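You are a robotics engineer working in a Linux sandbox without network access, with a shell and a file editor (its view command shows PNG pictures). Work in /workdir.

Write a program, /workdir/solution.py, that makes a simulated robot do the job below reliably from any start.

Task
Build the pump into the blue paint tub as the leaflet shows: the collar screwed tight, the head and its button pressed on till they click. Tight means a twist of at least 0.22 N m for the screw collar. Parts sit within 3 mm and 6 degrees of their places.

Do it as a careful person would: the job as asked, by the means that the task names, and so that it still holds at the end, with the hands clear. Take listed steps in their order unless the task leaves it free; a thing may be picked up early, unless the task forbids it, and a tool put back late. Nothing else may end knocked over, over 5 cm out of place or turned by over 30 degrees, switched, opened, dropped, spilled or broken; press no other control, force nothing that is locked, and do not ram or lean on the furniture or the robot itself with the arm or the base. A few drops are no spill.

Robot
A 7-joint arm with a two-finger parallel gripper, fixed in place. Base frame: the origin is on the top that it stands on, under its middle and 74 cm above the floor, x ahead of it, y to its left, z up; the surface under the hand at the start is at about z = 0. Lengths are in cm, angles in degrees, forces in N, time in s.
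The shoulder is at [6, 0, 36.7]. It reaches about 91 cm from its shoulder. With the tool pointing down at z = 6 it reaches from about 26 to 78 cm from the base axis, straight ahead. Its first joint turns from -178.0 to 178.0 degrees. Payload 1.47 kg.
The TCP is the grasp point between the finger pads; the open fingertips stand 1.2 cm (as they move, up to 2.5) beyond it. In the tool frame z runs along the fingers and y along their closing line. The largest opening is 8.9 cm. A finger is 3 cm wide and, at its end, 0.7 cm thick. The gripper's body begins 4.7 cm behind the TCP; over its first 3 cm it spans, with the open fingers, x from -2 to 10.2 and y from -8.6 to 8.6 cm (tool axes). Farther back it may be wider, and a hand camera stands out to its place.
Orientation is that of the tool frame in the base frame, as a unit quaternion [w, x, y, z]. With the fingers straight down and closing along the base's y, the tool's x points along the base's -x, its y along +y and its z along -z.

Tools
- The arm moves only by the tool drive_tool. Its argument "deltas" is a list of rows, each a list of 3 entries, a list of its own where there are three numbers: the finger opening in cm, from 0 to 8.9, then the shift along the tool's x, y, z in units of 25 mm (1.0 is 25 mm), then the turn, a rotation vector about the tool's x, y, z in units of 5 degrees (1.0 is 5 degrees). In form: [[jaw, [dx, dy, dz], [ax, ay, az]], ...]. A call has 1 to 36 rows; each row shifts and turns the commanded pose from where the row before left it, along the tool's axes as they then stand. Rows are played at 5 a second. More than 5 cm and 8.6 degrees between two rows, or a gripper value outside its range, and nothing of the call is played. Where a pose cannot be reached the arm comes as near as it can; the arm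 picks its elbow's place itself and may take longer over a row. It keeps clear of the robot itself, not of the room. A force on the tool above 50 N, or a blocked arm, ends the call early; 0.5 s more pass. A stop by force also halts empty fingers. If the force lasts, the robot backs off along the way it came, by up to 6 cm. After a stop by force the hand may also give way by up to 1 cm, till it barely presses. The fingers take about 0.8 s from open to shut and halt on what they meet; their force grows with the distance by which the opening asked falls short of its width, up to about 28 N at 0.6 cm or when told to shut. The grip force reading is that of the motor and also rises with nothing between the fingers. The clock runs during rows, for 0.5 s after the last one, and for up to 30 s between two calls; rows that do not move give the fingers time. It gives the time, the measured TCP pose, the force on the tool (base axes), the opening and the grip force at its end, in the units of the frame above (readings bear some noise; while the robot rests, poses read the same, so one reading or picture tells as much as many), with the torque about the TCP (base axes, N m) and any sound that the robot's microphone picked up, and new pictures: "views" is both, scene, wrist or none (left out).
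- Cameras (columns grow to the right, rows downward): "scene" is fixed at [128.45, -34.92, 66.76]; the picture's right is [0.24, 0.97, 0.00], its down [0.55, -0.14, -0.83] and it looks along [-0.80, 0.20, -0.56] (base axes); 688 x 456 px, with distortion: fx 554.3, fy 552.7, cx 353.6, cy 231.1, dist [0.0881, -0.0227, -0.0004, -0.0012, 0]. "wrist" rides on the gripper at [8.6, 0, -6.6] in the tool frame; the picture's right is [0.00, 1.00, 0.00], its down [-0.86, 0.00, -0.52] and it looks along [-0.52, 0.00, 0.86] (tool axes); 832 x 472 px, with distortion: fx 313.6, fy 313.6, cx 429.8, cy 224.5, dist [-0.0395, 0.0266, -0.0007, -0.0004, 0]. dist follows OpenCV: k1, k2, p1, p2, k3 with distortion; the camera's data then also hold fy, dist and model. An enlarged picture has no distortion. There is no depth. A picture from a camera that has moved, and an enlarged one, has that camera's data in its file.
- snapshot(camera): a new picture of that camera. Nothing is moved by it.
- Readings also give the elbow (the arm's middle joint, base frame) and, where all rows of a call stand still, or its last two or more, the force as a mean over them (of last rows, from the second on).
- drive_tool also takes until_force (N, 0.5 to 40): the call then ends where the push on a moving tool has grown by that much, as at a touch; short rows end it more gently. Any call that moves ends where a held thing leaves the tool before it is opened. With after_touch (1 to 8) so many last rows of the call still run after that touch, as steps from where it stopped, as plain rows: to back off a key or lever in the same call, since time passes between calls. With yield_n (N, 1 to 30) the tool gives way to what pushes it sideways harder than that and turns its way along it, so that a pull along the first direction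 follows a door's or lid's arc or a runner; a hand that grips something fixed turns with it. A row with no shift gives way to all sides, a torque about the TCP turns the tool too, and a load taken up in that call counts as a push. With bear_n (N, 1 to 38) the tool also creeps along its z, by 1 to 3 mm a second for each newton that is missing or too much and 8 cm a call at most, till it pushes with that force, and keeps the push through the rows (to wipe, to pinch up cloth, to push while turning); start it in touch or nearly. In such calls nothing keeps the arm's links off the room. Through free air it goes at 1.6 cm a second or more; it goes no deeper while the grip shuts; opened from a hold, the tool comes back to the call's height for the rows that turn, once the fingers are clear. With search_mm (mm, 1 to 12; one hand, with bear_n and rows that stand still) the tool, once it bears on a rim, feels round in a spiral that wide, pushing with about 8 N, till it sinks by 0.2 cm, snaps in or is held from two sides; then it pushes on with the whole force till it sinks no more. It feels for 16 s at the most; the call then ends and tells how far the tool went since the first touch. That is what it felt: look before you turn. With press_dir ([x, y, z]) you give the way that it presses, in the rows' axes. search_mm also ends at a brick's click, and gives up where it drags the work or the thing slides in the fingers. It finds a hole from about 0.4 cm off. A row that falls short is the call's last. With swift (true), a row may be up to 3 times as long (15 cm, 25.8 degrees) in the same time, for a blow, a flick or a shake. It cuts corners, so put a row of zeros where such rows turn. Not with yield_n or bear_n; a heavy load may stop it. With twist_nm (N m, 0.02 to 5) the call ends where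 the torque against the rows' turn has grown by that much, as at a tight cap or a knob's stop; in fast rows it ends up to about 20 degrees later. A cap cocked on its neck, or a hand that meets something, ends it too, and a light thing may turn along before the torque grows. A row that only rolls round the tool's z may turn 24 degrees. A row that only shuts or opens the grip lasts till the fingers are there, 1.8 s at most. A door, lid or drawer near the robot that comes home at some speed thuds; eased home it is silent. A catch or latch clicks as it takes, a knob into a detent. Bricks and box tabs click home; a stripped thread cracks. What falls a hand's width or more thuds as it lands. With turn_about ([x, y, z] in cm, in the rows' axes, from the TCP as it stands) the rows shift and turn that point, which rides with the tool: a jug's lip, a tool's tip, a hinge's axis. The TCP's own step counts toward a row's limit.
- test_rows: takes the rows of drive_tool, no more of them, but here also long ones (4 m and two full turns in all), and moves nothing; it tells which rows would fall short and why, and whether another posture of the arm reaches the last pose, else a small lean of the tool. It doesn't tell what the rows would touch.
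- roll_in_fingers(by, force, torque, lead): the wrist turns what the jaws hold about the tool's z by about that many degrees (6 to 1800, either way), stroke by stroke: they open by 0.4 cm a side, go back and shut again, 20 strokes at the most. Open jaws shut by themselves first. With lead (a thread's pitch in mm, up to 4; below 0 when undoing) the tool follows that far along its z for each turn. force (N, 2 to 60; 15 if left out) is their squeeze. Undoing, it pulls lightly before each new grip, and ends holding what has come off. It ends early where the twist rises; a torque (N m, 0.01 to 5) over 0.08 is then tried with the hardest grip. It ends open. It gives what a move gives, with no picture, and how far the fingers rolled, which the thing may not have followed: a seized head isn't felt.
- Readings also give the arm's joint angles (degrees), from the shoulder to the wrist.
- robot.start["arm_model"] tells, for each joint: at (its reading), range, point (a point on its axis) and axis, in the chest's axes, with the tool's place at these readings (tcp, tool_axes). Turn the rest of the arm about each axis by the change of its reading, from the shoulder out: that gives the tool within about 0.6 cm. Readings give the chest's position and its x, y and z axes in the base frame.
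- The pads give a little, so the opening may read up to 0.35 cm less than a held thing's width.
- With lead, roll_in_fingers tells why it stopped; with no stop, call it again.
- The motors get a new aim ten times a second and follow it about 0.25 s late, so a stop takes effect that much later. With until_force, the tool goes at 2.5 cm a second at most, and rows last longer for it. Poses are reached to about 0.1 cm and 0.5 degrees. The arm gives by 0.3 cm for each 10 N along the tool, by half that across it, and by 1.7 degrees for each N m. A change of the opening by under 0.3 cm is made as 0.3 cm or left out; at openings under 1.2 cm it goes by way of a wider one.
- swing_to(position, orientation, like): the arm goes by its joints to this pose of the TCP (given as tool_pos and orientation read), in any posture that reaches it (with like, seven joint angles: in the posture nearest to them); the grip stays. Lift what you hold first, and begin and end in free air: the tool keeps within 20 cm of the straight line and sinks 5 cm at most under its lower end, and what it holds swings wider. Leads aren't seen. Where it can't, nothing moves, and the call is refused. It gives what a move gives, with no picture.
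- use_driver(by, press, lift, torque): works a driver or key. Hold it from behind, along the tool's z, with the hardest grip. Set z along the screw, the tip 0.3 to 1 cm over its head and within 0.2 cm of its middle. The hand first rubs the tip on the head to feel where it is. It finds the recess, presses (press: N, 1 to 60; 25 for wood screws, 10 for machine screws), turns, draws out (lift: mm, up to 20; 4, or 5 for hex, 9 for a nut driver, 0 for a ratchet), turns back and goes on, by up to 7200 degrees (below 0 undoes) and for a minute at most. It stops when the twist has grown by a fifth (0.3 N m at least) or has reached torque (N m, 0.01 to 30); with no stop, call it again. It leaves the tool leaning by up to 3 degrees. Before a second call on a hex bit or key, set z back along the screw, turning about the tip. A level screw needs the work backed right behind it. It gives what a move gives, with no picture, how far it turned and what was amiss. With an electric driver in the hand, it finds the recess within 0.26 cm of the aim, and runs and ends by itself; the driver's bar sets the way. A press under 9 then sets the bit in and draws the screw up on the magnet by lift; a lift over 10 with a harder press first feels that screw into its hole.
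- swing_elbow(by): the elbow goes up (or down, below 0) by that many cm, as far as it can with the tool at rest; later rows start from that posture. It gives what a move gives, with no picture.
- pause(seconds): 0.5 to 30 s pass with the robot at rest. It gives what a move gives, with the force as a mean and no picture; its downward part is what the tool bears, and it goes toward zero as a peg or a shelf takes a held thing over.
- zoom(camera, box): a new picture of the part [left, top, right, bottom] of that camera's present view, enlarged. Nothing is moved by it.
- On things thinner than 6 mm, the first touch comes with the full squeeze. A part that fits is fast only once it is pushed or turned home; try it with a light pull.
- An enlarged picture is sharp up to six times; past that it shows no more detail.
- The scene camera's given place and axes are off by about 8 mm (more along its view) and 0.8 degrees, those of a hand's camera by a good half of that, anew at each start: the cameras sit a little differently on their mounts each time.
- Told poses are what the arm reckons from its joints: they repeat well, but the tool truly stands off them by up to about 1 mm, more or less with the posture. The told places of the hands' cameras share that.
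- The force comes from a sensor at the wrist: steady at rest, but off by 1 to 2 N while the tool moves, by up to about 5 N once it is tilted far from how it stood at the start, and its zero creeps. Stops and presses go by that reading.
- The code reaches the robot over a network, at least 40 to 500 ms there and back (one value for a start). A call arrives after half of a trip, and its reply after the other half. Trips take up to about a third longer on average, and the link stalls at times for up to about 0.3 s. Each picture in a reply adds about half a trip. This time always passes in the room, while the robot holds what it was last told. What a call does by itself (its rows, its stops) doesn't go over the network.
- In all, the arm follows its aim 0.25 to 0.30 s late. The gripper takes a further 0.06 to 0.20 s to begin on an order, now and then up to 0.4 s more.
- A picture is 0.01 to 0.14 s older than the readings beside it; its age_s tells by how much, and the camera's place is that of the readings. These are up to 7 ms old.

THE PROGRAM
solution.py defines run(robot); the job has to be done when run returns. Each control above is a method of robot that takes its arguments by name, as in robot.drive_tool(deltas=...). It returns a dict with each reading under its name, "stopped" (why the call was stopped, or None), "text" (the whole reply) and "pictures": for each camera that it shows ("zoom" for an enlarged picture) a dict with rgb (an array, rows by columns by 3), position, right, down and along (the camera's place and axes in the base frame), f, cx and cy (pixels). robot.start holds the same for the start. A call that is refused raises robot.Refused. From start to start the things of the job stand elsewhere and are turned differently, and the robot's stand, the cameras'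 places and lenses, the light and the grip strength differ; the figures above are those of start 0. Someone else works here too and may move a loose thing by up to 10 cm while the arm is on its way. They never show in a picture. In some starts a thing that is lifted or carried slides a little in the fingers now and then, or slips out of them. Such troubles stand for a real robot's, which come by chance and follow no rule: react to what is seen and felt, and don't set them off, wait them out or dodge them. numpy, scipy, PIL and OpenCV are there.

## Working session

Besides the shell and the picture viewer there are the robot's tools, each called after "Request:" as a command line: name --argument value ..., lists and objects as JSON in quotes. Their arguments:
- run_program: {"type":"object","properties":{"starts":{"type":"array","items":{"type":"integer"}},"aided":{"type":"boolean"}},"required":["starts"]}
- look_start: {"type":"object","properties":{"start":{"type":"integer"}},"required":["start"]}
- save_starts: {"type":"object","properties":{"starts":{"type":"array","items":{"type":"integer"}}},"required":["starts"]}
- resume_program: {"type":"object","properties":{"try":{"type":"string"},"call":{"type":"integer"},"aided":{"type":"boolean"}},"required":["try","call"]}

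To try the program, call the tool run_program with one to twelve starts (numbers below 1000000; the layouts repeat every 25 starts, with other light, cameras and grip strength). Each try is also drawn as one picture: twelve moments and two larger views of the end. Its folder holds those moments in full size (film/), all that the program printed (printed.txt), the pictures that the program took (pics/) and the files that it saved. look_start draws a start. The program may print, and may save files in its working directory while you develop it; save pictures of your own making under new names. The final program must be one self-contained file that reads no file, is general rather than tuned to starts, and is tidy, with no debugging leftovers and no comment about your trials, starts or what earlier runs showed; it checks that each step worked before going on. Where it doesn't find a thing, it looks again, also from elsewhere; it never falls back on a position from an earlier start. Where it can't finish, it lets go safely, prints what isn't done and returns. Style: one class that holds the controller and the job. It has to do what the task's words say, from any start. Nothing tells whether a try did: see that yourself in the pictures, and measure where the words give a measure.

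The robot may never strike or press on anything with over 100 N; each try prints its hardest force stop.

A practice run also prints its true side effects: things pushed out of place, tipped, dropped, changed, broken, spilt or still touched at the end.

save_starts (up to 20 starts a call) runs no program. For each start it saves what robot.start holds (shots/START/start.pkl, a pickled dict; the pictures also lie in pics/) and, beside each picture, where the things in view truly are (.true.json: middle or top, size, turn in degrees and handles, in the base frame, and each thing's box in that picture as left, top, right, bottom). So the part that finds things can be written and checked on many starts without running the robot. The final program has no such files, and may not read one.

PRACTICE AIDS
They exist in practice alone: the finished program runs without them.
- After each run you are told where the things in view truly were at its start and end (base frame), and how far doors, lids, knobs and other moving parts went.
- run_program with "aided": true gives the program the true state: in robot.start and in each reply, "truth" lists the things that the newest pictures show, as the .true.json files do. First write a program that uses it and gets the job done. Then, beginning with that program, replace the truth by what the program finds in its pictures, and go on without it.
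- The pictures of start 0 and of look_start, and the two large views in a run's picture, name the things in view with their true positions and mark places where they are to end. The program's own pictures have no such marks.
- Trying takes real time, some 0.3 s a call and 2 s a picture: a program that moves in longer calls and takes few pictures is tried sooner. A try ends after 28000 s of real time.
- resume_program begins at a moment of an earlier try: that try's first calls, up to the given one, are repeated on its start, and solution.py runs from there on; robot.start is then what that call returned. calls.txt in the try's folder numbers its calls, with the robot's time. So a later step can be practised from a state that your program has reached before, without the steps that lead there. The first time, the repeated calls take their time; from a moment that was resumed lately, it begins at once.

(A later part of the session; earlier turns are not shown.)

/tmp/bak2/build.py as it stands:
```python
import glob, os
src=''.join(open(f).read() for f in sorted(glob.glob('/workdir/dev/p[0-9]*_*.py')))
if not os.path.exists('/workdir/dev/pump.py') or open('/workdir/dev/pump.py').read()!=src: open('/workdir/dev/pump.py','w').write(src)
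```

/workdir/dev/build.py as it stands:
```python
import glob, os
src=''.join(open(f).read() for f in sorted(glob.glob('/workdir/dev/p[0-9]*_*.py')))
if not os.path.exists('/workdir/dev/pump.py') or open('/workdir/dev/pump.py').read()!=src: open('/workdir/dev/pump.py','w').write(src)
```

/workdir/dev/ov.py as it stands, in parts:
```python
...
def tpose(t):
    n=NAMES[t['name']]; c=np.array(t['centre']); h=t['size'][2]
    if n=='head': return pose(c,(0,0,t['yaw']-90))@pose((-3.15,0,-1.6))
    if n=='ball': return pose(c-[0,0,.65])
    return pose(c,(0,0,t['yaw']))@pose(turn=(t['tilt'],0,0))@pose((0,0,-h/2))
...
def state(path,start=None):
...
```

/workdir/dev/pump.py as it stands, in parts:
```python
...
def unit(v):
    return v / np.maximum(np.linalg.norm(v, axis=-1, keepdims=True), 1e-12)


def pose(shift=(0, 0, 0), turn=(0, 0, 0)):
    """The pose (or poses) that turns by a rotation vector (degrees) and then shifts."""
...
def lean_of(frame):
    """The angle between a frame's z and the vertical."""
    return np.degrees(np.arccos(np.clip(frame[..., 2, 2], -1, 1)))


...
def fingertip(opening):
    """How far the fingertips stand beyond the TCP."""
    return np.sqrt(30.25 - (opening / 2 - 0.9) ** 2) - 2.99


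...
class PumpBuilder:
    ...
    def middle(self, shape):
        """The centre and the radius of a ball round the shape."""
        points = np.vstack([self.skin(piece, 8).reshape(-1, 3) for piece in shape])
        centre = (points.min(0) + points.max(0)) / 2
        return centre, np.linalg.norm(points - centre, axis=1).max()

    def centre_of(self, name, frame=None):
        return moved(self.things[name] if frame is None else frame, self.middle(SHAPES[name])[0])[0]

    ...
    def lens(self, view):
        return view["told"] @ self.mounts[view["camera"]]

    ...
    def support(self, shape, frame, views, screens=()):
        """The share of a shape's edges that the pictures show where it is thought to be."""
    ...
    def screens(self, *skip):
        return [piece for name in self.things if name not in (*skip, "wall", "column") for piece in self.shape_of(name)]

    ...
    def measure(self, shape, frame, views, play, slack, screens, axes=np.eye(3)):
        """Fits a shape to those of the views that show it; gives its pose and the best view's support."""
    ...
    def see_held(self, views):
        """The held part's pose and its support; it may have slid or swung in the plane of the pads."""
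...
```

```bash
cd /workdir/runs/019_start27; ls v021* v026*; cd /workdir/dev; python mont.py 2 800 0 ../runs/019_start27/v021_held_spring_0.jpg ../runs/019_start27/v021_held_spring_1.jpg ../runs/019_start27/v026_held_spring_0.jpg ../runs/019_start27/v026_held_spring_1.jpg; cat mont.py; grep -h 'held spring' ../runs/01[6-9]*/log.txt | cut -c1-170
```

```text
v021_held_spring.pkl
v021_held_spring_0.jpg
v021_held_spring_1.jpg
v026_held_spring.pkl
v026_held_spring_0.jpg
v026_held_spring_1.jpg
import sys, cv2, numpy as np, pickle, os
def load(f):
    if f.endswith('.pkl'): return pickle.load(open(f,'rb'))['pic']['rgb'][:,:,::-1].copy()
    return cv2.imread(f)
def mont(fs,cols=3,w=520,crop=1.0,out='/workdir/viz/a.png',label=True):
    ims=[]
    for f in fs:
        im=load(f) if isinstance(f,str) else f
        H,W=im.shape[:2]; c=int(W*(1-crop)/2); im=im[:,c:W-c]
        im=cv2.resize(im,(w,int(round(im.shape[0]*w/im.shape[1]))),interpolation=cv2.INTER_AREA)
        if label and isinstance(f,str): cv2.putText(im,os.path.basename(f)[:-4],(4,14),0,.5,(0,255,255),1)
        ims.append(im)
    h=max(i.shape[0] for i in ims); ims=[cv2.copyMakeBorder(i,0,h-i.shape[0],0,0,0) for i in ims]
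    while len(ims)%cols: ims.append(np.zeros_like(ims[0]))
    cv2.imwrite(out,np.vstack([np.hstack(ims[i:i+cols]) for i in range(0,len(ims),cols)]))
if __name__=='__main__': mont(sys.argv[4:],int(sys.argv[1]),int(sys.argv[2]),float(sys.argv[3]))
[143|206|322|v18] held spring sup ['0.72', '0.00'] err [ 0.16  0.07 -0.3 ] lean 2/1 slid [-0.2   0.02 -0.05] [-0.  -1.9 -0.1] | barrel err [ 0.04 -0.   -0.03] lean 1/0
[198|336|440|v23] held spring sup ['0.77', '0.51'] err [ 0.12  0.31 -0.03] lean 1/0 slid [-0.2   0.01  0.  ] [ 0.2 -0.6  0. ] | barrel err [0.13 0.01 0.13] lean 0/0
[179|311|482|v23] held spring sup ['0.87', '0.65'] err [0.01 0.08 0.01] lean 1/0 slid [-0.02 -0.02 -0.04] [-0.1 -1.3 -0. ] | barrel err [ 0.02  0.05 -0.06] lean 0/0
[207|290|432|v26] held spring sup ['0.88', '0.68'] err [-0.12 -0.09  0.19] lean 0/0 slid [-0.03 -0.09 -0.17] [-0.1 -0.2  0. ] | barrel err [-0.18 -0.04  0.12] lean 0/0
[240|409|559|v33] held spring sup ['0.85', '0.28'] err [-0.29  0.08 -0.19] lean 1/0 slid [-0.08 -0.    0.22] [ 0.3  0.5 -0. ] | barrel err [-0.07 -0.08  0.05] lean 0/0
[144|212|329|v18] held spring sup ['0.72', '0.81'] err [-0.2   0.19 -0.01] lean 3/1 slid [-0.08 -0.12 -0.16] [-0.5 -2.7 -0.1] | barrel err [0.   0.02 0.06] lean 0/0
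[149|215|337|v19] held spring sup ['0.78', '0.77'] err [-0.09  0.16  0.05] lean 0/2 slid [ 0.11  0.01 -0.06] [-0.3 -0.2 -0.1] | barrel err [-0.01  0.03  0.05] lean 0/0
[152|216|353|v19] held spring sup ['0.80', '0.47'] err [-0.04 -0.16  0.08] lean 1/0 slid [ 0.04 -0.15 -0.03] [-0.4 -0.2 -0. ] | barrel err [-0.08 -0.08  0.05] lean 0/0
[136|222|269|v18] held spring sup ['0.08', '0.32'] err [11.18 -8.42 18.73] lean 2/90 slid [-0.86  0.06 -0.43] [-0.3  2.2 -0. ] | barrel err [ 34.57 -15.66   6.88] lean 1/
[209|332|356|v29] held spring sup ['0.53', '0.57'] err [ 0.06 -0.27 -0.55] lean 7/1 slid [ 0.15 -0.03  0.55] [-0.1  6.7  0. ] | barrel err [ 34.58 -15.69   6.87] lean 0/8
[214|336|363|v30] held spring sup ['0.83', '0.16'] err [ 0.06  0.09 -0.38] lean 1/7 slid [-0.32 -0.01 -0.13] [ 0.  -0.7 -0. ] | barrel err [ 34.59 -15.73   6.84] lean 0/8
[229|347|400|v32] held spring sup ['0.42', '0.03'] err [-5.51 -5.73 18.11] lean 0/90 slid [-0.93 -0.09  0.19] [ 0.1 -0.3  0. ] | barrel err [ 0.14 -0.06  0.02] lean 0/0
[271|418|454|v37] held spring sup ['0.81', '0.67'] err [-0.01 -0.06  0.04] lean 0/178 slid [0.27 0.02 0.  ] [-0.  -0.1  0.7] | barrel err [ 0.08 -0.09 -0.03] lean 0/0
[213|312|352|v28] held spring sup ['0.17', '0.21'] err [14.52 -9.51 18.89] lean 14/90 slid [-0.31  0.01 -0.45] [ 0.1 13.9  0. ] | barrel err [ 0.04  0.09 -0.01] lean 0/0
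[268|388|424|v36] held spring sup ['0.73', '0.57'] err [-0.1   0.03 -0.07] lean 1/176 slid [-0.02 -0.07  0.07] [ 0.1 -1.4  0.2] | barrel err [ 0.01  0.04 -0.01] lean 0/0
[173|269|343|v21] held spring sup ['0.73', '0.65'] err [ 0.62 -0.12 -0.58] lean 1/0 slid [-0.65 -0.07  0.62] [-0.4  1.2 -0. ] | barrel err [-0.   -0.09 -0.07] lean 0/0
[226|352|432|v26] held spring sup ['0.66', '0.58'] err [-0.37  0.01 -0.26] lean 1/0 slid [-0.37  0.01  0.34] [ 0.3 -1.3  0. ] | barrel err [-0.03 -0.19 -0.06] lean 0/0
[146|251|313|v18] held spring sup ['0.83', '0.18'] err [-0.08  0.13  0.  ] lean 1/0 slid [-0.1   0.    0.01] [-0.6 -0.2 -0. ] | barrel err [0.04 0.08 0.  ] lean 0/0
[156|208|288|v18] held spring sup ['0.69', '0.52'] err [ 0.09  0.29 -0.4 ] lean 19/0 slid [-0.31 -0.04  0.43] [ -0.2 -18.8  -0. ] | barrel err [0.17 0.02 0.05] lean 0/0
[161|211|294|v19] held spring sup ['0.66', '0.50'] err [ 0.12 -0.13  0.18] lean 1/19 slid [ 0.49 -0.04 -0.55] [ 0.1 -1.   0. ] | barrel err [0.14 0.01 0.05] lean 0/0
[162|236|322|v18] held spring sup ['0.80', '0.35'] err [-0.32  0.09 -0.18] lean 1/0 slid [-0.23  0.06  0.21] [ 0.5  0.6 -0. ] | barrel err [-0.18  0.05 -0.08] lean 0/0
[179|316|383|v21] held spring sup ['0.87', '0.73'] err [-0.06  0.02  0.01] lean 0/0 slid [-0.04  0.02  0.02] [ 0.1  0.4 -0. ] | barrel err [-0.08 -0.07  0.01] lean 0/0
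[157|225|304|v18] held spring sup ['0.71', '0.37'] err [-0.3   0.1  -0.21] lean 1/0 slid [-0.32  0.08  0.21] [ 0.3 -1.   0. ] | barrel err [ 0.03 -0.08 -0.04] lean 0/0Traceback (most recent call last):
  File "/workdir/dev/mont.py", line 16, in <module>
    if __name__=='__main__': mont(sys.argv[4:],int(sys.argv[1]),int(sys.argv[2]),float(sys.argv[3]))
                             ~~~~^^^^^^^^^^^^^^^^^^^^^^^^^^^^^^^^^^^^^^^^^^^^^^^^^^^^^^^^^^^^^^^^^^^
  File "/workdir/dev/mont.py", line 10, in mont
    im=cv2.resize(im,(w,int(round(im.shape[0]*w/im.shape[1]))),interpolation=cv2.INTER_AREA)
                                  ~~~~~~~~~~~~~^~~~~~~~~~~~
ZeroDivisionError: division by zero
```

View /workdir/viz/a.png

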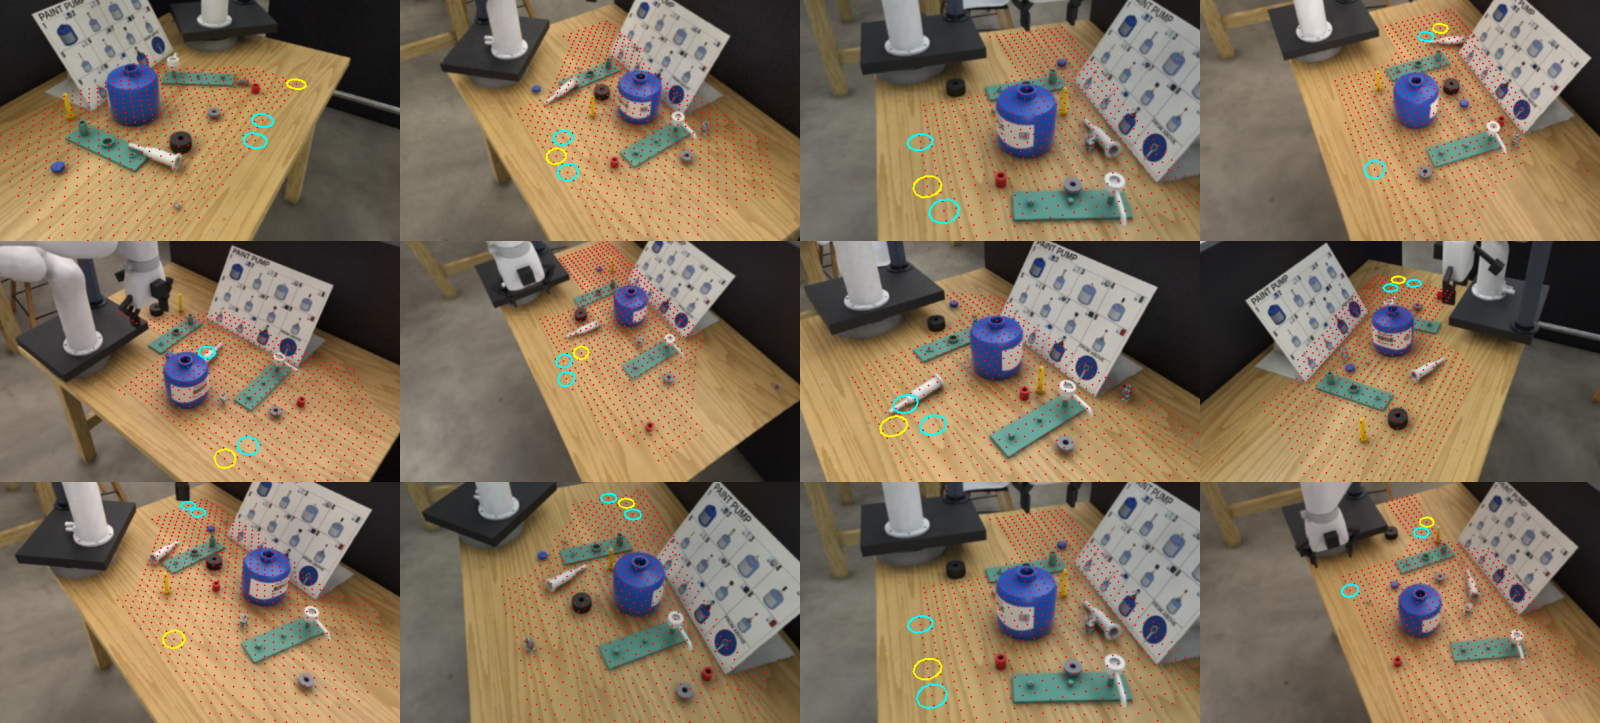

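```bash
cd /workdir/dev; python mont.py 2 800 1 ../runs/019_start27/v021_held_spring_0.jpg ../runs/019_start27/v021_held_spring_1.jpg ../runs/019_start27/v026_held_spring_0.jpg ../runs/019_start27/v026_held_spring_1.jpg
```

```text
(no output)
```

View /workdir/viz/a.png

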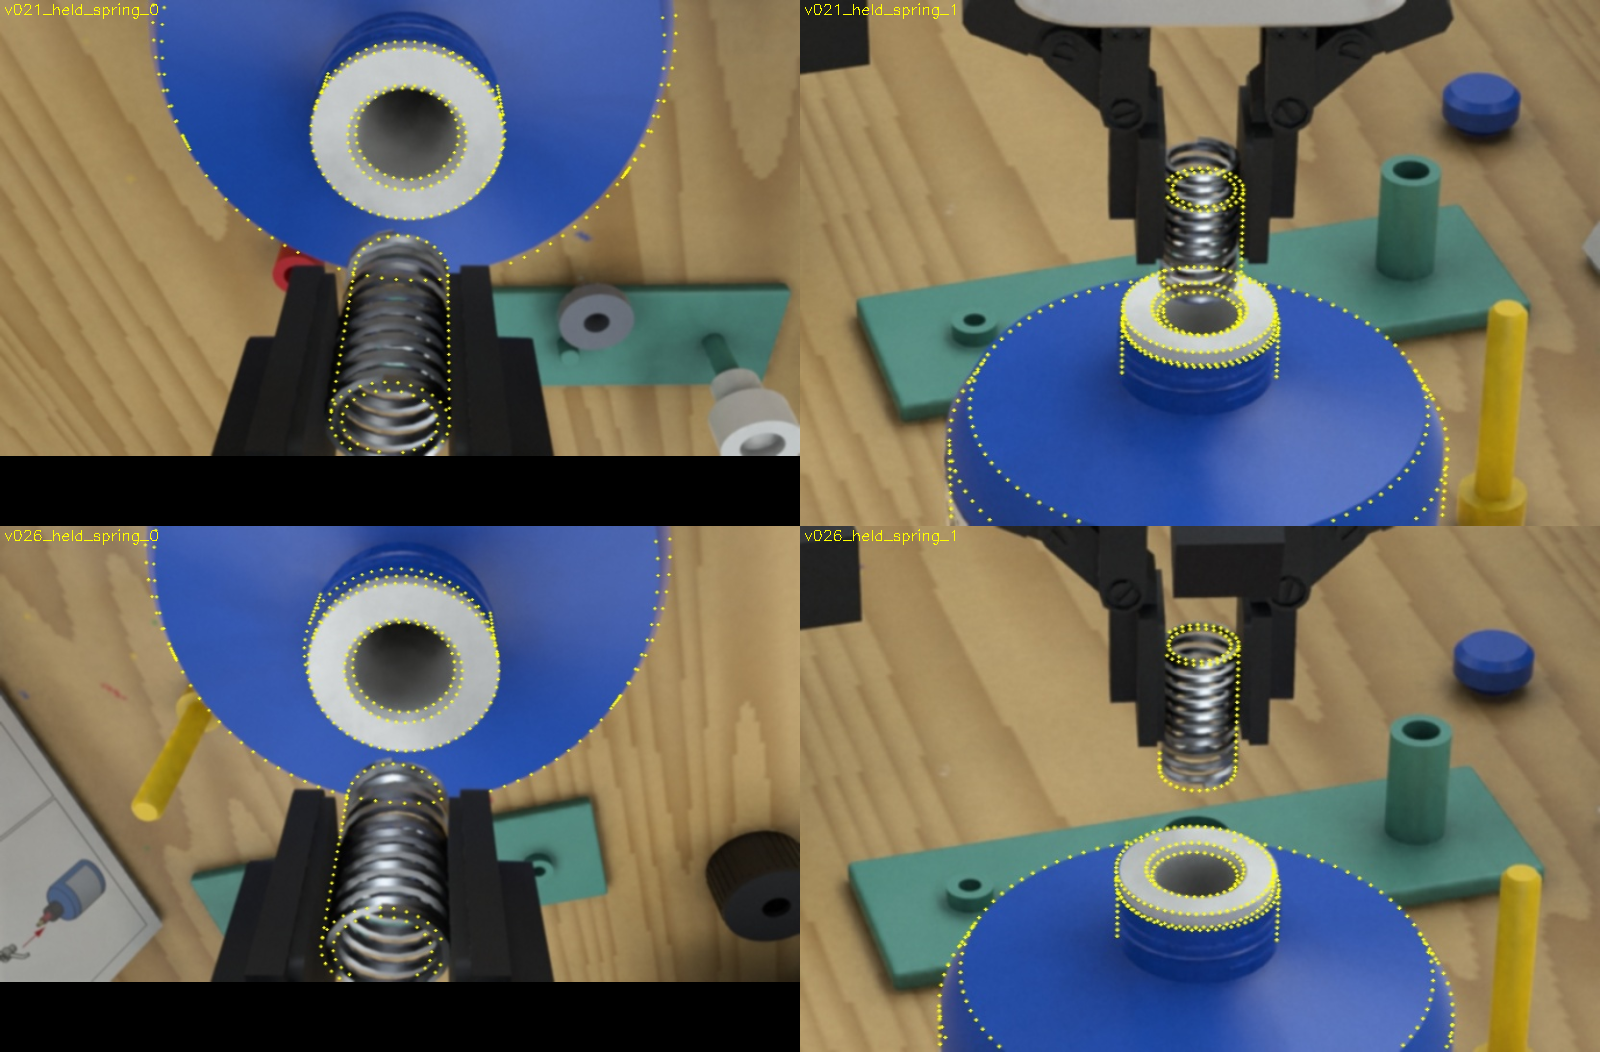

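```bash
cd /workdir/dev; cat > t31.py <<'EOF'
from ov import *
import sys
def cases(names=None,runs='01[6-9]'):
    for p in sorted(glob.glob(f'/workdir/runs/{runs}_*/v*_held_*.pkl')):
        n=p[:-4].split('_')[-1]
        if names and n not in names: continue
        try: b,V,T=state(p)
        except Exception as e: continue
        if n not in T: continue
        F=tpose(T[n])
        if n=='head': F=pose(T[n]['centre'],(0,0,T[n]['yaw']-90))@pose(turn=(0,T[n]['tilt'],0))@pose((-3.15,0,-1.8))
        if np.linalg.norm(b.centre_of(n,F)-b.centre_of(n))>3: continue
        yield p,n,b,V,T,F
if __name__=='__main__':
  for p,n,b,V,T,F in cases(sys.argv[1:]):
    R=b.tool[:3,:3]
    prior=(b.centre_of(n)-b.centre_of(n,F))@R
    G,s=b.see_held(V); e=(b.centre_of(n,G)-b.centre_of(n,F))@R
    sight=unit((b.lens(V[1])[:3,3]-b.tool[:3,3])*[1,1,0])@R
    print(p[14:30].ljust(16),n[:4],'prior',prior,'lean %.0f/%.0f'%(lean_of(b.things[n]),T[n]['tilt']),'| fit',e,'lean %.0f'%lean_of(G),'sup %.2f'%s,'sight',sight[:2].round(1))
EOF
OMP_NUM_THREADS=1 python t31.py | sort -k2,2 -s
```

```text
016_start0/v025_ ball prior [-0.    0.02 -0.  ] lean 0/2 | fit [0.01 0.05 0.  ] lean 0 sup 0.75 sight [0.9 0. ]
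016_start1/v009_ ball prior [ 0.03 -0.01 -0.04] lean 0/7 | fit [ 0.08 -0.03 -0.05] lean 0 sup 0.71 sight [1.  0.1]
016_start10/v012 ball prior [-0.08 -0.13 -0.08] lean 0/2 | fit [-0.14 -0.13 -0.03] lean 0 sup 0.67 sight [ 0.9 -0.1]
016_start5/v012_ ball prior [0.05 0.01 0.17] lean 0/12 | fit [-0.28 -0.01  0.08] lean 0 sup 0.59 sight [1.  0.1]
017_start0/v012_ ball prior [ 0.08 -0.09  0.05] lean 0/8 | fit [ 0.09 -0.06  0.05] lean 0 sup 0.67 sight [0.9 0. ]
017_start10/v012 ball prior [-0.09 -0.11 -0.07] lean 0/4 | fit [-0.23 -0.09  0.03] lean 0 sup 0.77 sight [ 0.9 -0.1]
017_start28/v017 ball prior [ 0.07  0.01 -0.06] lean 0/0 | fit [-0.09 -0.05  0.06] lean 0 sup 0.67 sight [ 1.  -0.1]
017_start32/v020 ball prior [-0.18  0.11 -0.07] lean 0/0 | fit [-0.05  0.08 -0.19] lean 0 sup 0.54 sight [ 1. -0.]
017_start34/v025 ball prior [-0.06 -0.04  0.02] lean 0/58 | fit [-0.57 -0.01 -0.01] lean 0 sup 0.43 sight [1.  0.1]
017_start34/v026 ball prior [-0.2   0.03 -0.  ] lean 0/49 | fit [-0.96  0.01  0.21] lean 0 sup 0.42 sight [0.9 0.1]
017_start34/v027 ball prior [-0.04 -0.   -0.07] lean 0/46 | fit [-0.02 -0.   -0.08] lean 0 sup 0.69 sight [0.8 0.1]
017_start44/v012 ball prior [ 0.01  0.02 -0.01] lean 0/1 | fit [ 0.04 -0.01 -0.07] lean 0 sup 0.61 sight [1.  0.1]
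017_start5/v012_ ball prior [0.05 0.03 0.26] lean 0/2 | fit [-0.57  0.04 -0.24] lean 0 sup 0.37 sight [1. 0.]
017_start5/v013_ ball prior [-0.05 -0.04 -0.03] lean 0/10 | fit [ 0.02 -0.09 -0.09] lean 0 sup 0.59 sight [1. 0.]
018_start11/v012 ball prior [-0.03  0.03  0.1 ] lean 0/1 | fit [-0.06  0.06  0.06] lean 0 sup 0.57 sight [-1.  -0.1]
018_start12/v024 ball prior [0.14 0.03 0.14] lean 0/0 | fit [ 0.6   0.02 -0.63] lean 0 sup 0.50 sight [-1.   0.1]
018_start12/v025 ball prior [-0.46  0.03  0.65] lean 0/22 | fit [-0.84  0.02  1.19] lean 0 sup 0.37 sight [-1.   0.1]
018_start12/v026 ball prior [-0.25 -0.01  0.35] lean 0/44 | fit [-0.13  0.04  0.15] lean 0 sup 0.74 sight [-0.8  0.1]
018_start27/v023 ball prior [-0.07 -0.1   0.14] lean 0/11 | fit [-0.18 -0.08  0.2 ] lean 0 sup 0.37 sight [1.  0.1]
018_start27/v024 ball prior [-0.03 -0.06  0.09] lean 0/15 | fit [-0.08 -0.04  0.19] lean 0 sup 0.44 sight [0.9 0.1]
018_start6/v012_ ball prior [ 0.08 -0.01 -0.02] lean 0/0 | fit [-0.13  0.01  0.03] lean 0 sup 0.83 sight [ 1. -0.]
018_start7/v014_ ball prior [ 0.02 -0.06  0.12] lean 0/6 | fit [ 0.12 -0.03  0.03] lean 0 sup 0.75 sight [ 1. -0.]
018_start8/v022_ ball prior [-0.01 -0.05 -0.1 ] lean 0/1 | fit [-0.11 -0.04 -0.01] lean 0 sup 0.78 sight [0.9 0.1]
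019_start27/v015 ball prior [0.01 0.04 0.09] lean 1/3 | fit [0.03 0.04 0.05] lean 1 sup 0.57 sight [1.  0.1]
019_start38/v012 ball prior [ 0.19  0.1  -0.1 ] lean 0/4 | fit [ 0.19  0.09 -0.16] lean 0 sup 0.52 sight [ 1.  -0.1]
019_start40/v012 ball prior [-0.04  0.02 -0.12] lean 0/1 | fit [-0.66  0.02  0.44] lean 0 sup 0.59 sight [-1.  -0.1]
019_start41/v012 ball prior [-0.08  0.03 -0.  ] lean 0/1 | fit [-0.74  0.02 -0.7 ] lean 0 sup 0.36 sight [ 1.  -0.1]
019_start42/v015 ball prior [-0.02  0.    0.04] lean 0/0 | fit [-0.    0.01 -0.01] lean 0 sup 0.68 sight [1. 0.]
019_start43/v012 ball prior [ 0.1  -0.11 -0.08] lean 0/4 | fit [ 0.39 -0.11 -0.53] lean 0 sup 0.46 sight [-1.  0.]
016_start0/v016_ barr prior [ 0.06 -0.08  0.03] lean 0/0 | fit [0.01 0.01 0.01] lean 1 sup 0.73 sight [0.3 0.3]
016_start1/v004_ barr prior [-0.13  0.04 -0.05] lean 0/0 | fit [-0.01  0.05 -0.13] lean 0 sup 0.91 sight [-0.2  0.2]
016_start10/v007 barr prior [ 0.11  0.09 -0.22] lean 0/1 | fit [ 0.08  0.11 -0.23] lean 1 sup 0.97 sight [-0.6  0.1]
016_start5/v006_ barr prior [-0.44 -0.06 -1.44] lean 1/13 | fit [ 0.11 -0.01 -0.09] lean 12 sup 0.85 sight [-0.2 -0.1]
016_start5/v007_ barr prior [ 0.12 -0.   -0.04] lean 0/1 | fit [0.15 0.08 0.01] lean 1 sup 0.91 sight [-0.4 -0.1]
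017_start0/v006_ barr prior [-0.04  0.01 -0.04] lean 0/0 | fit [-0.02  0.   -0.05] lean 0 sup 0.91 sight [-0.2 -0.3]
017_start10/v006 barr prior [ 0.13  0.11 -0.1 ] lean 0/0 | fit [ 0.12  0.13 -0.1 ] lean 1 sup 0.92 sight [-0.5  0.1]
017_start28/v011 barr prior [0.05 0.02 0.03] lean 0/0 | fit [-0.01  0.08  0.05] lean 0 sup 0.93 sight [-0.2  0.1]
017_start32/v014 barr prior [ 0.33  0.02 -0.44] lean 0/1 | fit [ 0.07 -0.02 -0.58] lean 2 sup 0.76 sight [ 0.5 -0. ]
017_start34/v018 barr prior [ 0.07 -0.02 -0.03] lean 0/0 | fit [ 0.13 -0.    0.02] lean 1 sup 0.90 sight [-0.2 -0.1]
017_start44/v006 barr prior [-0.13 -0.09 -0.1 ] lean 0/0 | fit [-0.09 -0.1  -0.19] lean 1 sup 0.89 sight [0.3 0.1]
017_start5/v006_ barr prior [-0.18 -0.01 -0.06] lean 0/0 | fit [ 0.04  0.03 -0.05] lean 1 sup 0.92 sight [-0.2 -0.1]
018_start12/v018 barr prior [-0.03 -0.03 -0.02] lean 0/0 | fit [-0.02 -0.12  0.02] lean 0 sup 0.90 sight [0.2 0.2]
018_start27/v017 barr prior [ 0.13  0.02 -0.74] lean 0/1 | fit [ 0.02 -0.04 -0.03] lean 1 sup 0.93 sight [-0.3  0.2]
018_start8/v015_ barr prior [ 0.08 -0.2  -0.2 ] lean 0/4 | fit [-0.01 -0.05 -0.09] lean 4 sup 0.78 sight [ 0.3 -0.5]
018_start8/v016_ barr prior [-0.02 -0.02 -0.09] lean 0/1 | fit [-0.   -0.   -0.08] lean 0 sup 0.78 sight [ 0.4 -0.5]
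019_start27/v009 barr prior [ 0.01 -0.02 -0.01] lean 0/1 | fit [0.01 0.01 0.08] lean 1 sup 0.93 sight [ 0.2 -0.6]
019_start38/v006 barr prior [-0.14 -0.   -0.05] lean 0/0 | fit [-0.08  0.11 -0.03] lean 0 sup 0.90 sight [-0.3  0.3]
019_start40/v006 barr prior [-0.02  0.01 -0.05] lean 1/1 | fit [ 0.   -0.11 -0.14] lean 1 sup 0.93 sight [ 0.5 -0.2]
019_start41/v006 barr prior [-0.   -0.03  0.03] lean 0/0 | fit [ 0.   -0.07  0.02] lean 1 sup 0.93 sight [0.2 0.4]
019_start42/v009 barr prior [ 0.05  0.   -0.12] lean 0/0 | fit [ 0.08  0.03 -0.03] lean 0 sup 0.96 sight [ 0.1 -1. ]
019_start43/v006 barr prior [-0.12 -0.01 -0.06] lean 0/0 | fit [-0.12 -0.01  0.17] lean 0 sup 0.87 sight [-0.2  0. ]
016_start0/v038_ bush prior [0.   0.07 0.06] lean 0/0 | fit [0.02 0.09 0.01] lean 0 sup 0.89 sight [1. 0.]
016_start1/v021_ bush prior [ 0.1   0.01 -0.02] lean 0/1 | fit [ 0.13 -0.01 -0.04] lean 1 sup 0.83 sight [1.  0.1]
016_start10/v024 bush prior [-0.01 -0.   -0.13] lean 0/0 | fit [-0.02 -0.07 -0.13] lean 0 sup 0.88 sight [ 1.  -0.1]
016_start5/v030_ bush prior [-0.1  -0.   -0.01] lean 0/1 | fit [-0.13 -0.1   0.04] lean 0 sup 0.89 sight [1.  0.1]
017_start0/v030_ bush prior [0.05 0.   0.02] lean 0/0 | fit [-0.    0.08  0.03] lean 0 sup 0.90 sight [1. 0.]
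017_start10/v035 bush prior [ 0.07 -0.05 -0.12] lean 1/0 | fit [-0.09 -0.05 -0.06] lean 1 sup 0.86 sight [ 1.  -0.1]
017_start28/v036 bush prior [-0.02 -0.06  0.04] lean 0/0 | fit [-0.08 -0.1   0.11] lean 0 sup 0.91 sight [ 1.  -0.1]
017_start32/v038 bush prior [-0.14  0.07 -0.17] lean 0/0 | fit [-0.13  0.03 -0.2 ] lean 0 sup 0.86 sight [ 1. -0.]
017_start34/v045 bush prior [-0.01  0.02 -0.11] lean 0/0 | fit [ 0.09  0.07 -0.15] lean 0 sup 0.80 sight [0.9 0.1]
017_start44/v040 bush prior [ 0.01  0.01 -0.01] lean 0/1 | fit [-0.01 -0.1  -0.06] lean 0 sup 0.90 sight [1.  0.1]
017_start5/v032_ bush prior [-0.09 -0.   -0.09] lean 0/0 | fit [-0.1  -0.07 -0.08] lean 0 sup 0.92 sight [1.  0.1]
018_start27/v068 bush prior [-0.02 -0.06 -0.04] lean 0/0 | fit [ 0.04 -0.    0.03] lean 0 sup 0.86 sight [ 0.8 -0.2]
019_start27/v038 bush prior [ 0.04 -0.02 -0.06] lean 0/0 | fit [0.   0.05 0.  ] lean 0 sup 0.88 sight [1.  0.1]
019_start38/v030 bush prior [ 0.08  0.04 -0.07] lean 0/0 | fit [-0.05 -0.08 -0.07] lean 0 sup 0.91 sight [ 1.  -0.1]
019_start40/v031 bush prior [ 0.02 -0.06 -0.09] lean 0/0 | fit [-0.04 -0.13 -0.15] lean 0 sup 0.87 sight [1.  0.1]
019_start41/v033 bush prior [-0.09  0.03 -0.04] lean 0/1 | fit [-0.21  0.1   0.06] lean 1 sup 0.83 sight [1.  0.1]
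019_start42/v033 bush prior [-0.06 -0.05 -0.05] lean 0/0 | fit [-0.11  0.01  0.  ] lean 0 sup 0.83 sight [1. 0.]
019_start43/v031 bush prior [ 0.01  0.07 -0.02] lean 0/1 | fit [0.07 0.09 0.  ] lean 0 sup 0.85 sight [ 1. -0.]
016_start1/v038_ butt prior [-0.11  0.02 -0.04] lean 0/0 | fit [0.06 0.   0.02] lean 2 sup 0.73 sight [1.  0.1]
017_start0/v056_ butt prior [ 0.04 -0.04 -0.01] lean 0/0 | fit [0.05 0.05 0.  ] lean 0 sup 0.85 sight [0.9 0. ]
017_start10/v061 butt prior [-0.1  -0.03 -0.14] lean 0/0 | fit [-0.05 -0.07 -0.15] lean 1 sup 0.69 sight [ 0.9 -0.1]
017_start28/v062 butt prior [-0.   -0.06  0.01] lean 0/0 | fit [-0.14 -0.08  0.15] lean 0 sup 0.80 sight [ 1.  -0.1]
017_start32/v064 butt prior [-0.09  0.05 -0.13] lean 1/1 | fit [-0.08 -0.04 -0.23] lean 1 sup 0.75 sight [ 0.9 -0. ]
017_start34/v071 butt prior [-0.04  0.    0.05] lean 1/1 | fit [ 0.03  0.05 -0.11] lean 1 sup 0.84 sight [1.  0.1]
017_start44/v070 butt prior [ 0.05  0.09 -0.01] lean 0/0 | fit [-0.06 -0.02 -0.01] lean 1 sup 0.64 sight [0.9 0.1]
017_start5/v059_ butt prior [ 0.04 -0.04 -0.05] lean 1/0 | fit [-0.14 -0.09 -0.05] lean 0 sup 0.86 sight [1.  0.1]
019_start27/v064 butt prior [-0.01  0.08  0.  ] lean 0/0 | fit [ 0.17  0.09 -0.06] lean 0 sup 0.66 sight [1.  0.1]
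019_start38/v060 butt prior [ 0.04 -0.03 -0.07] lean 0/0 | fit [-0.06  0.06 -0.04] lean 0 sup 0.74 sight [-0.9  0.1]
019_start40/v057 butt prior [ 0.   -0.06 -0.02] lean 0/0 | fit [ 0.05 -0.13 -0.07] lean 0 sup 0.89 sight [1.  0.1]
019_start41/v059 butt prior [-0.11  0.02  0.03] lean 0/0 | fit [-0.13  0.06 -0.02] lean 1 sup 0.85 sight [1.  0.1]
019_start42/v063 butt prior [-0.06  0.09  0.01] lean 0/1 | fit [-0.07  0.06 -0.04] lean 1 sup 0.85 sight [1. 0.]
019_start43/v057 butt prior [-0.06 -0.05  0.01] lean 0/0 | fit [0.01 0.06 0.1 ] lean 0 sup 0.88 sight [ 0.9 -0. ]
016_start0/v052_ coll prior [ 0.03 -0.09 -0.04] lean 0/0 | fit [ 0.04  0.05 -0.04] lean 0 sup 0.95 sight [1. 0.]
016_start1/v025_ coll prior [ 0.06  0.03 -0.08] lean 0/0 | fit [ 0.08 -0.04 -0.07] lean 0 sup 0.78 sight [1.  0.1]
016_start5/v039_ coll prior [-0.09 -0.03 -0.14] lean 0/0 | fit [-0.11 -0.1  -0.09] lean 0 sup 0.83 sight [1.  0.1]
017_start0/v036_ coll prior [ 0.01 -0.12 -0.01] lean 0/0 | fit [-0.01  0.01 -0.03] lean 0 sup 0.96 sight [1. 0.]
017_start10/v041 coll prior [-0.03 -0.11 -0.18] lean 0/0 | fit [-0.17 -0.09 -0.06] lean 0 sup 0.71 sight [ 1.  -0.1]
017_start28/v042 coll prior [ 0.03  0.04 -0.03] lean 0/0 | fit [-0.17 -0.04  0.11] lean 0 sup 0.79 sight [ 1.  -0.1]
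017_start32/v044 coll prior [-0.1   0.08 -0.09] lean 0/0 | fit [ 0.01  0.04 -0.15] lean 1 sup 0.85 sight [ 1. -0.]
017_start34/v051 coll prior [-0.04  0.06 -0.06] lean 0/0 | fit [ 0.01  0.06 -0.1 ] lean 1 sup 0.74 sight [1.  0.1]
017_start44/v046 coll prior [-0.06  0.11 -0.1 ] lean 0/0 | fit [-0.11  0.   -0.07] lean 0 sup 0.78 sight [0.9 0.1]
017_start5/v039_ coll prior [-0.09  0.1  -0.08] lean 0/0 | fit [-0.09 -0.05 -0.03] lean 0 sup 0.82 sight [1.  0.1]
019_start27/v044 coll prior [-0.05  0.03  0.11] lean 0/0 | fit [-0.04 -0.04  0.06] lean 0 sup 0.90 sight [-0.9 -0.1]
019_start38/v036 coll prior [ 0.03 -0.05 -0.05] lean 0/0 | fit [-0.08 -0.11 -0.03] lean 0 sup 0.83 sight [ 1.  -0.1]
019_start40/v037 coll prior [ 0.11  0.02 -0.12] lean 0/0 | fit [ 0.03 -0.07 -0.17] lean 0 sup 0.82 sight [1.  0.1]
019_start41/v039 coll prior [-0.16  0.01 -0.01] lean 0/0 | fit [-0.15  0.07  0.03] lean 1 sup 0.71 sight [1.  0.1]
019_start42/v039 coll prior [-0.03  0.02 -0.06] lean 0/0 | fit [-0.09  0.07 -0.04] lean 0 sup 0.77 sight [1. 0.]
019_start43/v037 coll prior [ 0.16  0.01 -0.02] lean 0/0 | fit [ 0.07  0.06 -0.03] lean 0 sup 0.82 sight [ 1. -0.]
016_start0/v061_ head prior [ 0.16 -0.01  0.07] lean 0/1 | fit [ 0.12  0.06 -0.05] lean 0 sup 0.80 sight [ 1. -0.]
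016_start1/v034_ head prior [ 0.12 -0.04 -0.01] lean 0/0 | fit [ 0.06 -0.11  0.07] lean 2 sup 0.81 sight [1.  0.2]
017_start0/v049_ head prior [0.17 0.02 0.04] lean 0/0 | fit [ 0.13  0.06 -0.05] lean 0 sup 0.83 sight [1.  0.1]
017_start10/v054 head prior [-0.03  0.03 -0.12] lean 0/1 | fit [-0.28 -0.04 -0.01] lean 1 sup 0.70 sight [ 0.9 -0.4]
017_start28/v055 head prior [ 0.05 -0.01  0.09] lean 0/2 | fit [0.06 0.01 0.02] lean 2 sup 0.80 sight [-0.8  0.6]
017_start32/v057 head prior [-0.1  -0.02 -0.03] lean 1/1 | fit [-0.11 -0.01 -0.08] lean 1 sup 0.81 sight [1. 0.]
017_start34/v064 head prior [ 0.02  0.02 -0.07] lean 0/1 | fit [ 0.01  0.   -0.06] lean 1 sup 0.79 sight [-0.5  0.9]
017_start44/v063 head prior [-0.06  0.12 -0.03] lean 0/1 | fit [ 0.02  0.   -0.13] lean 1 sup 0.81 sight [0.5 0.8]
017_start5/v052_ head prior [ 0.   -0.05 -0.02] lean 0/1 | fit [-0.06 -0.12 -0.04] lean 0 sup 0.83 sight [ 1. -0.]
019_start27/v057 head prior [ 0.01 -0.02 -0.05] lean 0/1 | fit [0.01 0.06 0.02] lean 2 sup 0.73 sight [ 0.8 -0.6]
019_start38/v053 head prior [ 0.18 -0.   -0.1 ] lean 0/0 | fit [-0.08 -0.03 -0.06] lean 0 sup 0.77 sight [ 0.7 -0.7]
019_start40/v050 head prior [ 0.14  0.04 -0.06] lean 0/2 | fit [-0.03 -0.08 -0.13] lean 1 sup 0.85 sight [ 0.9 -0.4]
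019_start41/v052 head prior [ 0.05 -0.03  0.02] lean 1/1 | fit [ 0.1  -0.07  0.04] lean 1 sup 0.82 sight [-1.   0.1]
019_start42/v052 head prior [ 0.06  0.1  -0.15] lean 0/2 | fit [ 0.06 -0.06 -0.03] lean 1 sup 0.92 sight [-0.9  0.4]
019_start43/v050 head prior [ 0.05 -0.09  0.07] lean 0/2 | fit [ 0.01 -0.02  0.1 ] lean 2 sup 0.79 sight [ 0.7 -0.7]
016_start0/v034_ pist prior [ 0.11 -0.03 -0.03] lean 0/0 | fit [0.02 0.04 0.02] lean 0 sup 0.82 sight [1. 0.]
016_start1/v017_ pist prior [0.   0.05 0.04] lean 0/1 | fit [ 0.07 -0.02  0.1 ] lean 2 sup 0.66 sight [1.  0.1]
016_start10/v020 pist prior [ 0.04 -0.09 -0.13] lean 0/0 | fit [-0.08 -0.17 -0.13] lean 1 sup 0.73 sight [ 1.  -0.1]
016_start5/v026_ pist prior [-0.14  0.12  0.  ] lean 0/0 | fit [-0.13 -0.07  0.01] lean 1 sup 0.73 sight [1.  0.1]
017_start0/v024_ pist prior [0.1  0.09 0.03] lean 0/0 | fit [0.01 0.12 0.09] lean 1 sup 0.82 sight [1. 0.]
017_start10/v029 pist prior [-0.03 -0.05 -0.16] lean 0/0 | fit [-0.11 -0.12 -0.1 ] lean 0 sup 0.66 sight [ 1.  -0.1]
017_start28/v029 pist prior [0.   0.03 0.  ] lean 0/0 | fit [-0.03 -0.08  0.14] lean 1 sup 0.72 sight [ 1.  -0.1]
017_start32/v032 pist prior [-0.2   0.02 -0.08] lean 0/0 | fit [-0.08  0.02 -0.12] lean 1 sup 0.74 sight [ 1. -0.]
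017_start34/v039 pist prior [-0.02  0.    0.  ] lean 0/0 | fit [ 0.07  0.03 -0.11] lean 1 sup 0.79 sight [1.  0.1]
017_start44/v032 pist prior [-0.04  0.03 -0.39] lean 0/1 | fit [-0.34 -0.05 -0.11] lean 4 sup 0.75 sight [1.  0.1]
017_start44/v033 pist prior [-0.24 -0.06 -0.11] lean 0/5 | fit [-0.19 -0.1   0.01] lean 3 sup 0.64 sight [1.  0.1]
017_start5/v026_ pist prior [-0.08  0.03 -0.11] lean 0/0 | fit [ 0.01 -0.06 -0.08] lean 0 sup 0.81 sight [1.  0.1]
018_start27/v043 pist prior [-0.03  0.02 -1.99] lean 0/0 | fit [-0.28  0.05  0.04] lean 6 sup 0.60 sight [1.  0.1]
018_start27/v048 pist prior [ 0.09 -0.07  0.14] lean 0/1 | fit [ 0.11 -0.02  0.03] lean 1 sup 0.68 sight [1.  0.1]
018_start8/v049_ pist prior [ 0.1   0.08 -0.13] lean 0/1 | fit [-0.06  0.04 -0.09] lean 1 sup 0.90 sight [ 0.2 -0.3]
019_start27/v032 pist prior [0.01 0.02 0.07] lean 0/0 | fit [0.04 0.09 0.09] lean 1 sup 0.62 sight [1.  0.1]
019_start38/v024 pist prior [ 0.08 -0.02 -0.1 ] lean 0/0 | fit [-0.03 -0.09  0.  ] lean 1 sup 0.87 sight [ 1.  -0.1]
019_start40/v025 pist prior [ 0.05 -0.   -0.1 ] lean 0/0 | fit [ 0.02  0.04 -0.1 ] lean 0 sup 0.72 sight [-0.9 -0.1]
019_start41/v024 pist prior [-0.1   0.13  0.  ] lean 0/0 | fit [0.02 0.19 0.45] lean 7 sup 0.63 sight [1.  0.1]
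019_start41/v025 pist prior [0.07 0.13 0.5 ] lean 0/7 | fit [-0.11  0.14  0.13] lean 7 sup 0.68 sight [1.  0.1]
019_start41/v026 pist prior [-0.2   0.15  0.09] lean 0/1 | fit [-0.06  0.12 -0.01] lean 2 sup 0.77 sight [1.  0.1]
019_start42/v027 pist prior [-0.12 -0.02  0.05] lean 1/0 | fit [-0.09  0.08  0.06] lean 1 sup 0.68 sight [1. 0.]
019_start43/v024 pist prior [-0.06  0.03  0.09] lean 0/0 | fit [-0.08  0.08  0.17] lean 1 sup 0.76 sight [ 1. -0.]
016_start0/v057_ slee prior [ 0.05 -0.1   0.08] lean 0/0 | fit [0.04 0.02 0.05] lean 0 sup 0.89 sight [1. 0.]
016_start1/v030_ slee prior [ 0.1  -0.08 -0.07] lean 0/0 | fit [ 0.08 -0.11 -0.04] lean 0 sup 0.88 sight [1.  0.1]
017_start0/v043_ slee prior [ 0.07 -0.02 -0.13] lean 0/0 | fit [ 0.    0.1  -0.02] lean 0 sup 0.91 sight [1. 0.]
017_start10/v048 slee prior [-0.04 -0.05 -0.07] lean 0/0 | fit [-0.19 -0.08 -0.01] lean 1 sup 0.76 sight [ 1.  -0.1]
017_start28/v049 slee prior [-0.17  0.06  0.04] lean 0/0 | fit [-0.14 -0.06  0.04] lean 0 sup 0.94 sight [ 1.  -0.1]
017_start32/v051 slee prior [-0.16  0.12 -0.24] lean 0/0 | fit [-0.14  0.01 -0.19] lean 0 sup 0.82 sight [ 1. -0.]
017_start34/v058 slee prior [ 0.01 -0.04 -0.13] lean 0/0 | fit [ 0.11 -0.02 -0.05] lean 0 sup 0.90 sight [-0.8 -0.1]
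017_start44/v057 slee prior [ 0.    0.02 -0.  ] lean 0/180 | fit [-0.03 -0.05 -0.06] lean 0 sup 0.68 sight [1.  0.1]
017_start5/v046_ slee prior [-0.09 -0.09  0.03] lean 0/0 | fit [-0.1  -0.12 -0.03] lean 1 sup 0.93 sight [0.9 0.1]
019_start27/v051 slee prior [-0.05  0.02  0.05] lean 0/0 | fit [-0.04  0.09  0.06] lean 0 sup 0.85 sight [1.  0.1]
019_start38/v047 slee prior [-0.04  0.02 -0.1 ] lean 0/180 | fit [-0.1  -0.12 -0.06] lean 0 sup 0.80 sight [ 0.9 -0.1]
019_start40/v044 slee prior [ 0.07  0.04 -0.05] lean 0/0 | fit [-0.05 -0.06 -0.05] lean 0 sup 0.84 sight [1.  0.1]
019_start41/v046 slee prior [-0.08 -0.02  0.01] lean 1/0 | fit [-0.07  0.08 -0.02] lean 0 sup 0.66 sight [1.  0.1]
019_start42/v046 slee prior [-0.04  0.03  0.06] lean 0/0 | fit [-0.03  0.03 -0.01] lean 0 sup 0.92 sight [1. 0.]
019_start43/v044 slee prior [ 0.08 -0.06 -0.01] lean 0/0 | fit [0.02 0.05 0.1 ] lean 1 sup 0.90 sight [ 0.9 -0. ]
016_start0/v030_ spri prior [-0.36  0.01  0.42] lean 0/0 | fit [-0.47  0.03  0.42] lean 2 sup 0.70 sight [ 0.  -0.5]
016_start1/v013_ spri prior [-0.02  0.06  0.12] lean 0/0 | fit [ 0.05  0.   -0.08] lean 1 sup 0.62 sight [0.8 0.1]
016_start10/v016 spri prior [ 0.02 -0.07 -0.07] lean 0/0 | fit [-0.03 -0.12 -0.15] lean 0 sup 0.85 sight [1.  0.2]
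016_start5/v022_ spri prior [-0.13 -0.03  0.08] lean 0/180 | fit [-0.22 -0.09  0.16] lean 1 sup 0.64 sight [1.  0.1]
017_start0/v018_ spri prior [-0.12  0.   -0.06] lean 0/1 | fit [-0.32  0.02 -0.11] lean 2 sup 0.72 sight [-0.2 -0.3]
017_start10/v023 spri prior [-0.11 -0.13 -0.03] lean 0/0 | fit [-0.31 -0.12 -0.03] lean 1 sup 0.77 sight [ 1.  -0.1]
017_start28/v023 spri prior [-0.01 -0.05  0.02] lean 0/0 | fit [-0.03 -0.08 -0.02] lean 1 sup 0.87 sight [ 0.9 -0.1]
017_start32/v026 spri prior [ 0.02 -0.06 -0.02] lean 0/0 | fit [-0.02 -0.15 -0.19] lean 0 sup 0.88 sight [-1.  0.]
017_start34/v033 spri prior [-0.21  0.08 -0.03] lean 0/0 | fit [-0.29  0.07  0.19] lean 1 sup 0.85 sight [1.  0.1]
017_start44/v018 spri prior [-0.19  0.09  0.13] lean 0/1 | fit [-0.27 -0.03 -0.03] lean 3 sup 0.81 sight [ 1. -0.]
017_start44/v019 spri prior [-0.26 -0.08 -0.02] lean 0/2 | fit [-0.15 -0.08 -0.08] lean 0 sup 0.78 sight [ 1. -0.]
017_start5/v019_ spri prior [-0.16  0.03 -0.05] lean 0/0 | fit [-0.12 -0.11 -0.08] lean 1 sup 0.80 sight [1.  0.1]
018_start11/v029 spri prior [ 0.12 -0.04 -0.  ] lean 1/1 | fit [ 0.05 -0.09  0.3 ] lean 9 sup 0.68 sight [1.  0.1]
018_start11/v030 spri prior [ 0.28 -0.05  0.52] lean 0/7 | fit [-0.04 -0.07  0.39] lean 1 sup 0.83 sight [1.  0.1]
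018_start27/v037 spri prior [-0.23  0.02  0.05] lean 0/178 | fit [0.04 0.04 0.05] lean 0 sup 0.81 sight [ 0.  -0.6]
018_start8/v036_ spri prior [-0.09  0.07 -0.13] lean 0/176 | fit [-0.11 -0.   -0.05] lean 1 sup 0.73 sight [0.3 0.8]
019_start27/v021 spri prior [ 0.01  0.11 -0.04] lean 0/0 | fit [-0.64  0.04  0.58] lean 1 sup 0.73 sight [-1.  -0.1]
019_start27/v026 spri prior [ 0.01  0.08 -0.09] lean 0/0 | fit [-0.36  0.09  0.26] lean 1 sup 0.66 sight [1.  0.1]
019_start38/v018 spri prior [-0.03 -0.07 -0.02] lean 0/0 | fit [-0.13 -0.07 -0.  ] lean 1 sup 0.83 sight [ 1.  -0.1]
019_start40/v018 spri prior [ 0.02 -0.06 -0.02] lean 0/0 | fit [-0.29 -0.09  0.41] lean 19 sup 0.69 sight [1.  0.1]
019_start40/v019 spri prior [-0.31 -0.08  0.42] lean 0/19 | fit [ 0.18 -0.12 -0.13] lean 1 sup 0.66 sight [0.9 0.1]
019_start41/v018 spri prior [-0.1   0.03 -0.03] lean 0/0 | fit [-0.32  0.09  0.18] lean 1 sup 0.80 sight [1.  0.1]
019_start42/v021 spri prior [-0.02 -0.02 -0.03] lean 0/0 | fit [-0.06 -0.   -0.01] lean 0 sup 0.87 sight [1. 0.]
019_start43/v018 spri prior [ 0.01 -0.02  0.01] lean 0/0 | fit [-0.3   0.06  0.22] lean 1 sup 0.71 sight [ 1. -0.]
```

```bash
cd /workdir/dev; cat > t32.py <<'EOF'
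from t31 import *
def hyps(b,V):
    name, axes = b.held, b.tool[:3, :3]
    pad = (fingertip(GRIPS[name][0]) - 1) * UP
    out=[]
    k=1 if name!='ball' else np.array([1,1,1,0,0,0])
    for play,slack,swings in (([0.01,0.05,0.01,.1,.1,.1],0,[0]),([0.01,0.05,0.5,.1,.1,.1],1.0,[0]),([0.01,0.05,0.5,.1,.1,.1],2.2,[0]),([0.5,0.05,0.5,1,6,1],0,[0]),([0.5,0.05,0.5,1,6,1],1.0,[0]),([0.5,0.05,0.5,1,6,1],1.0,[10]),([0.5,0.05,0.5,1,6,1],1.0,[-10]),([0.5,0.05,0.5,1,6,1],2.2,[0])):
        for swing in swings:
            guess = b.tool @ pose(pad, (0, swing, 0)) @ pose(-pad) @ b.hold
            G,_=b.measure(SHAPES[name], guess, V, np.array(play)*k, slack, b.screens(name), axes)
            out.append((G,[b.support(SHAPES[name],G,[v],b.screens(name)) for v in V]))
    return out
def errs(b,n,G,F):
    # lateral error of the lower end, height error, lean error
    if n=='ball': d=b.centre_of(n,G)-b.centre_of(n,F); return np.hypot(*d[:2]),d[2],0
    if F[2,2]<0: F=F@pose(2*b.middle(SHAPES[n])[0],(180,0,0))
    # truth has no reliable lean direction; use the centre and the lean's size
    d=b.centre_of(n,G)-b.centre_of(n,F)
    return np.hypot(*d[:2]),d[2],lean_of(G)-lean_of(F)
if __name__=='__main__':
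  res=[]
  rg=np.random.default_rng(int(sys.argv[1]))
  for p,n,b,V,T,F in list(cases(sys.argv[2:])):
    h0=b.hold.copy(); pad=(fingertip(GRIPS[n][0]) - 1) * UP
    for kind in('none','z','x','swing'):
        s=rg.choice([-1,1]); P={'none':pose(),'z':pose((0,0,-rg.uniform(.25,1.2) if n!='ball' else -rg.uniform(.2,.5))),'x':pose((s*rg.uniform(.25,.7),0,0)),'swing':pose(pad,(0,s*rg.uniform(4,15),0))@pose(-pad)}[kind]
        if kind=='swing' and n=='ball': continue
        b.hold=P@h0
        res.append((p,n,kind,errs(b,n,b.tool@b.hold,F),[(errs(b,n,G,F),s) for G,s in hyps(b,V)]))
  pickle.dump(res,open('/tmp/h_%s.pkl'%sys.argv[2],'wb'))
EOF
export OMP_NUM_THREADS=1; (time timeout 570 python t32.py 0 spring ball) > /tmp/a.log 2>&1 & (time timeout 570 python t32.py 0 piston button) > /tmp/b.log 2>&1; wait; cat /tmp/a.log /tmp/b.log
```

```text
real	1m57.106s
user	1m47.070s
sys	0m9.211s

real	1m50.604s
user	1m42.004s
sys	0m7.414s
```

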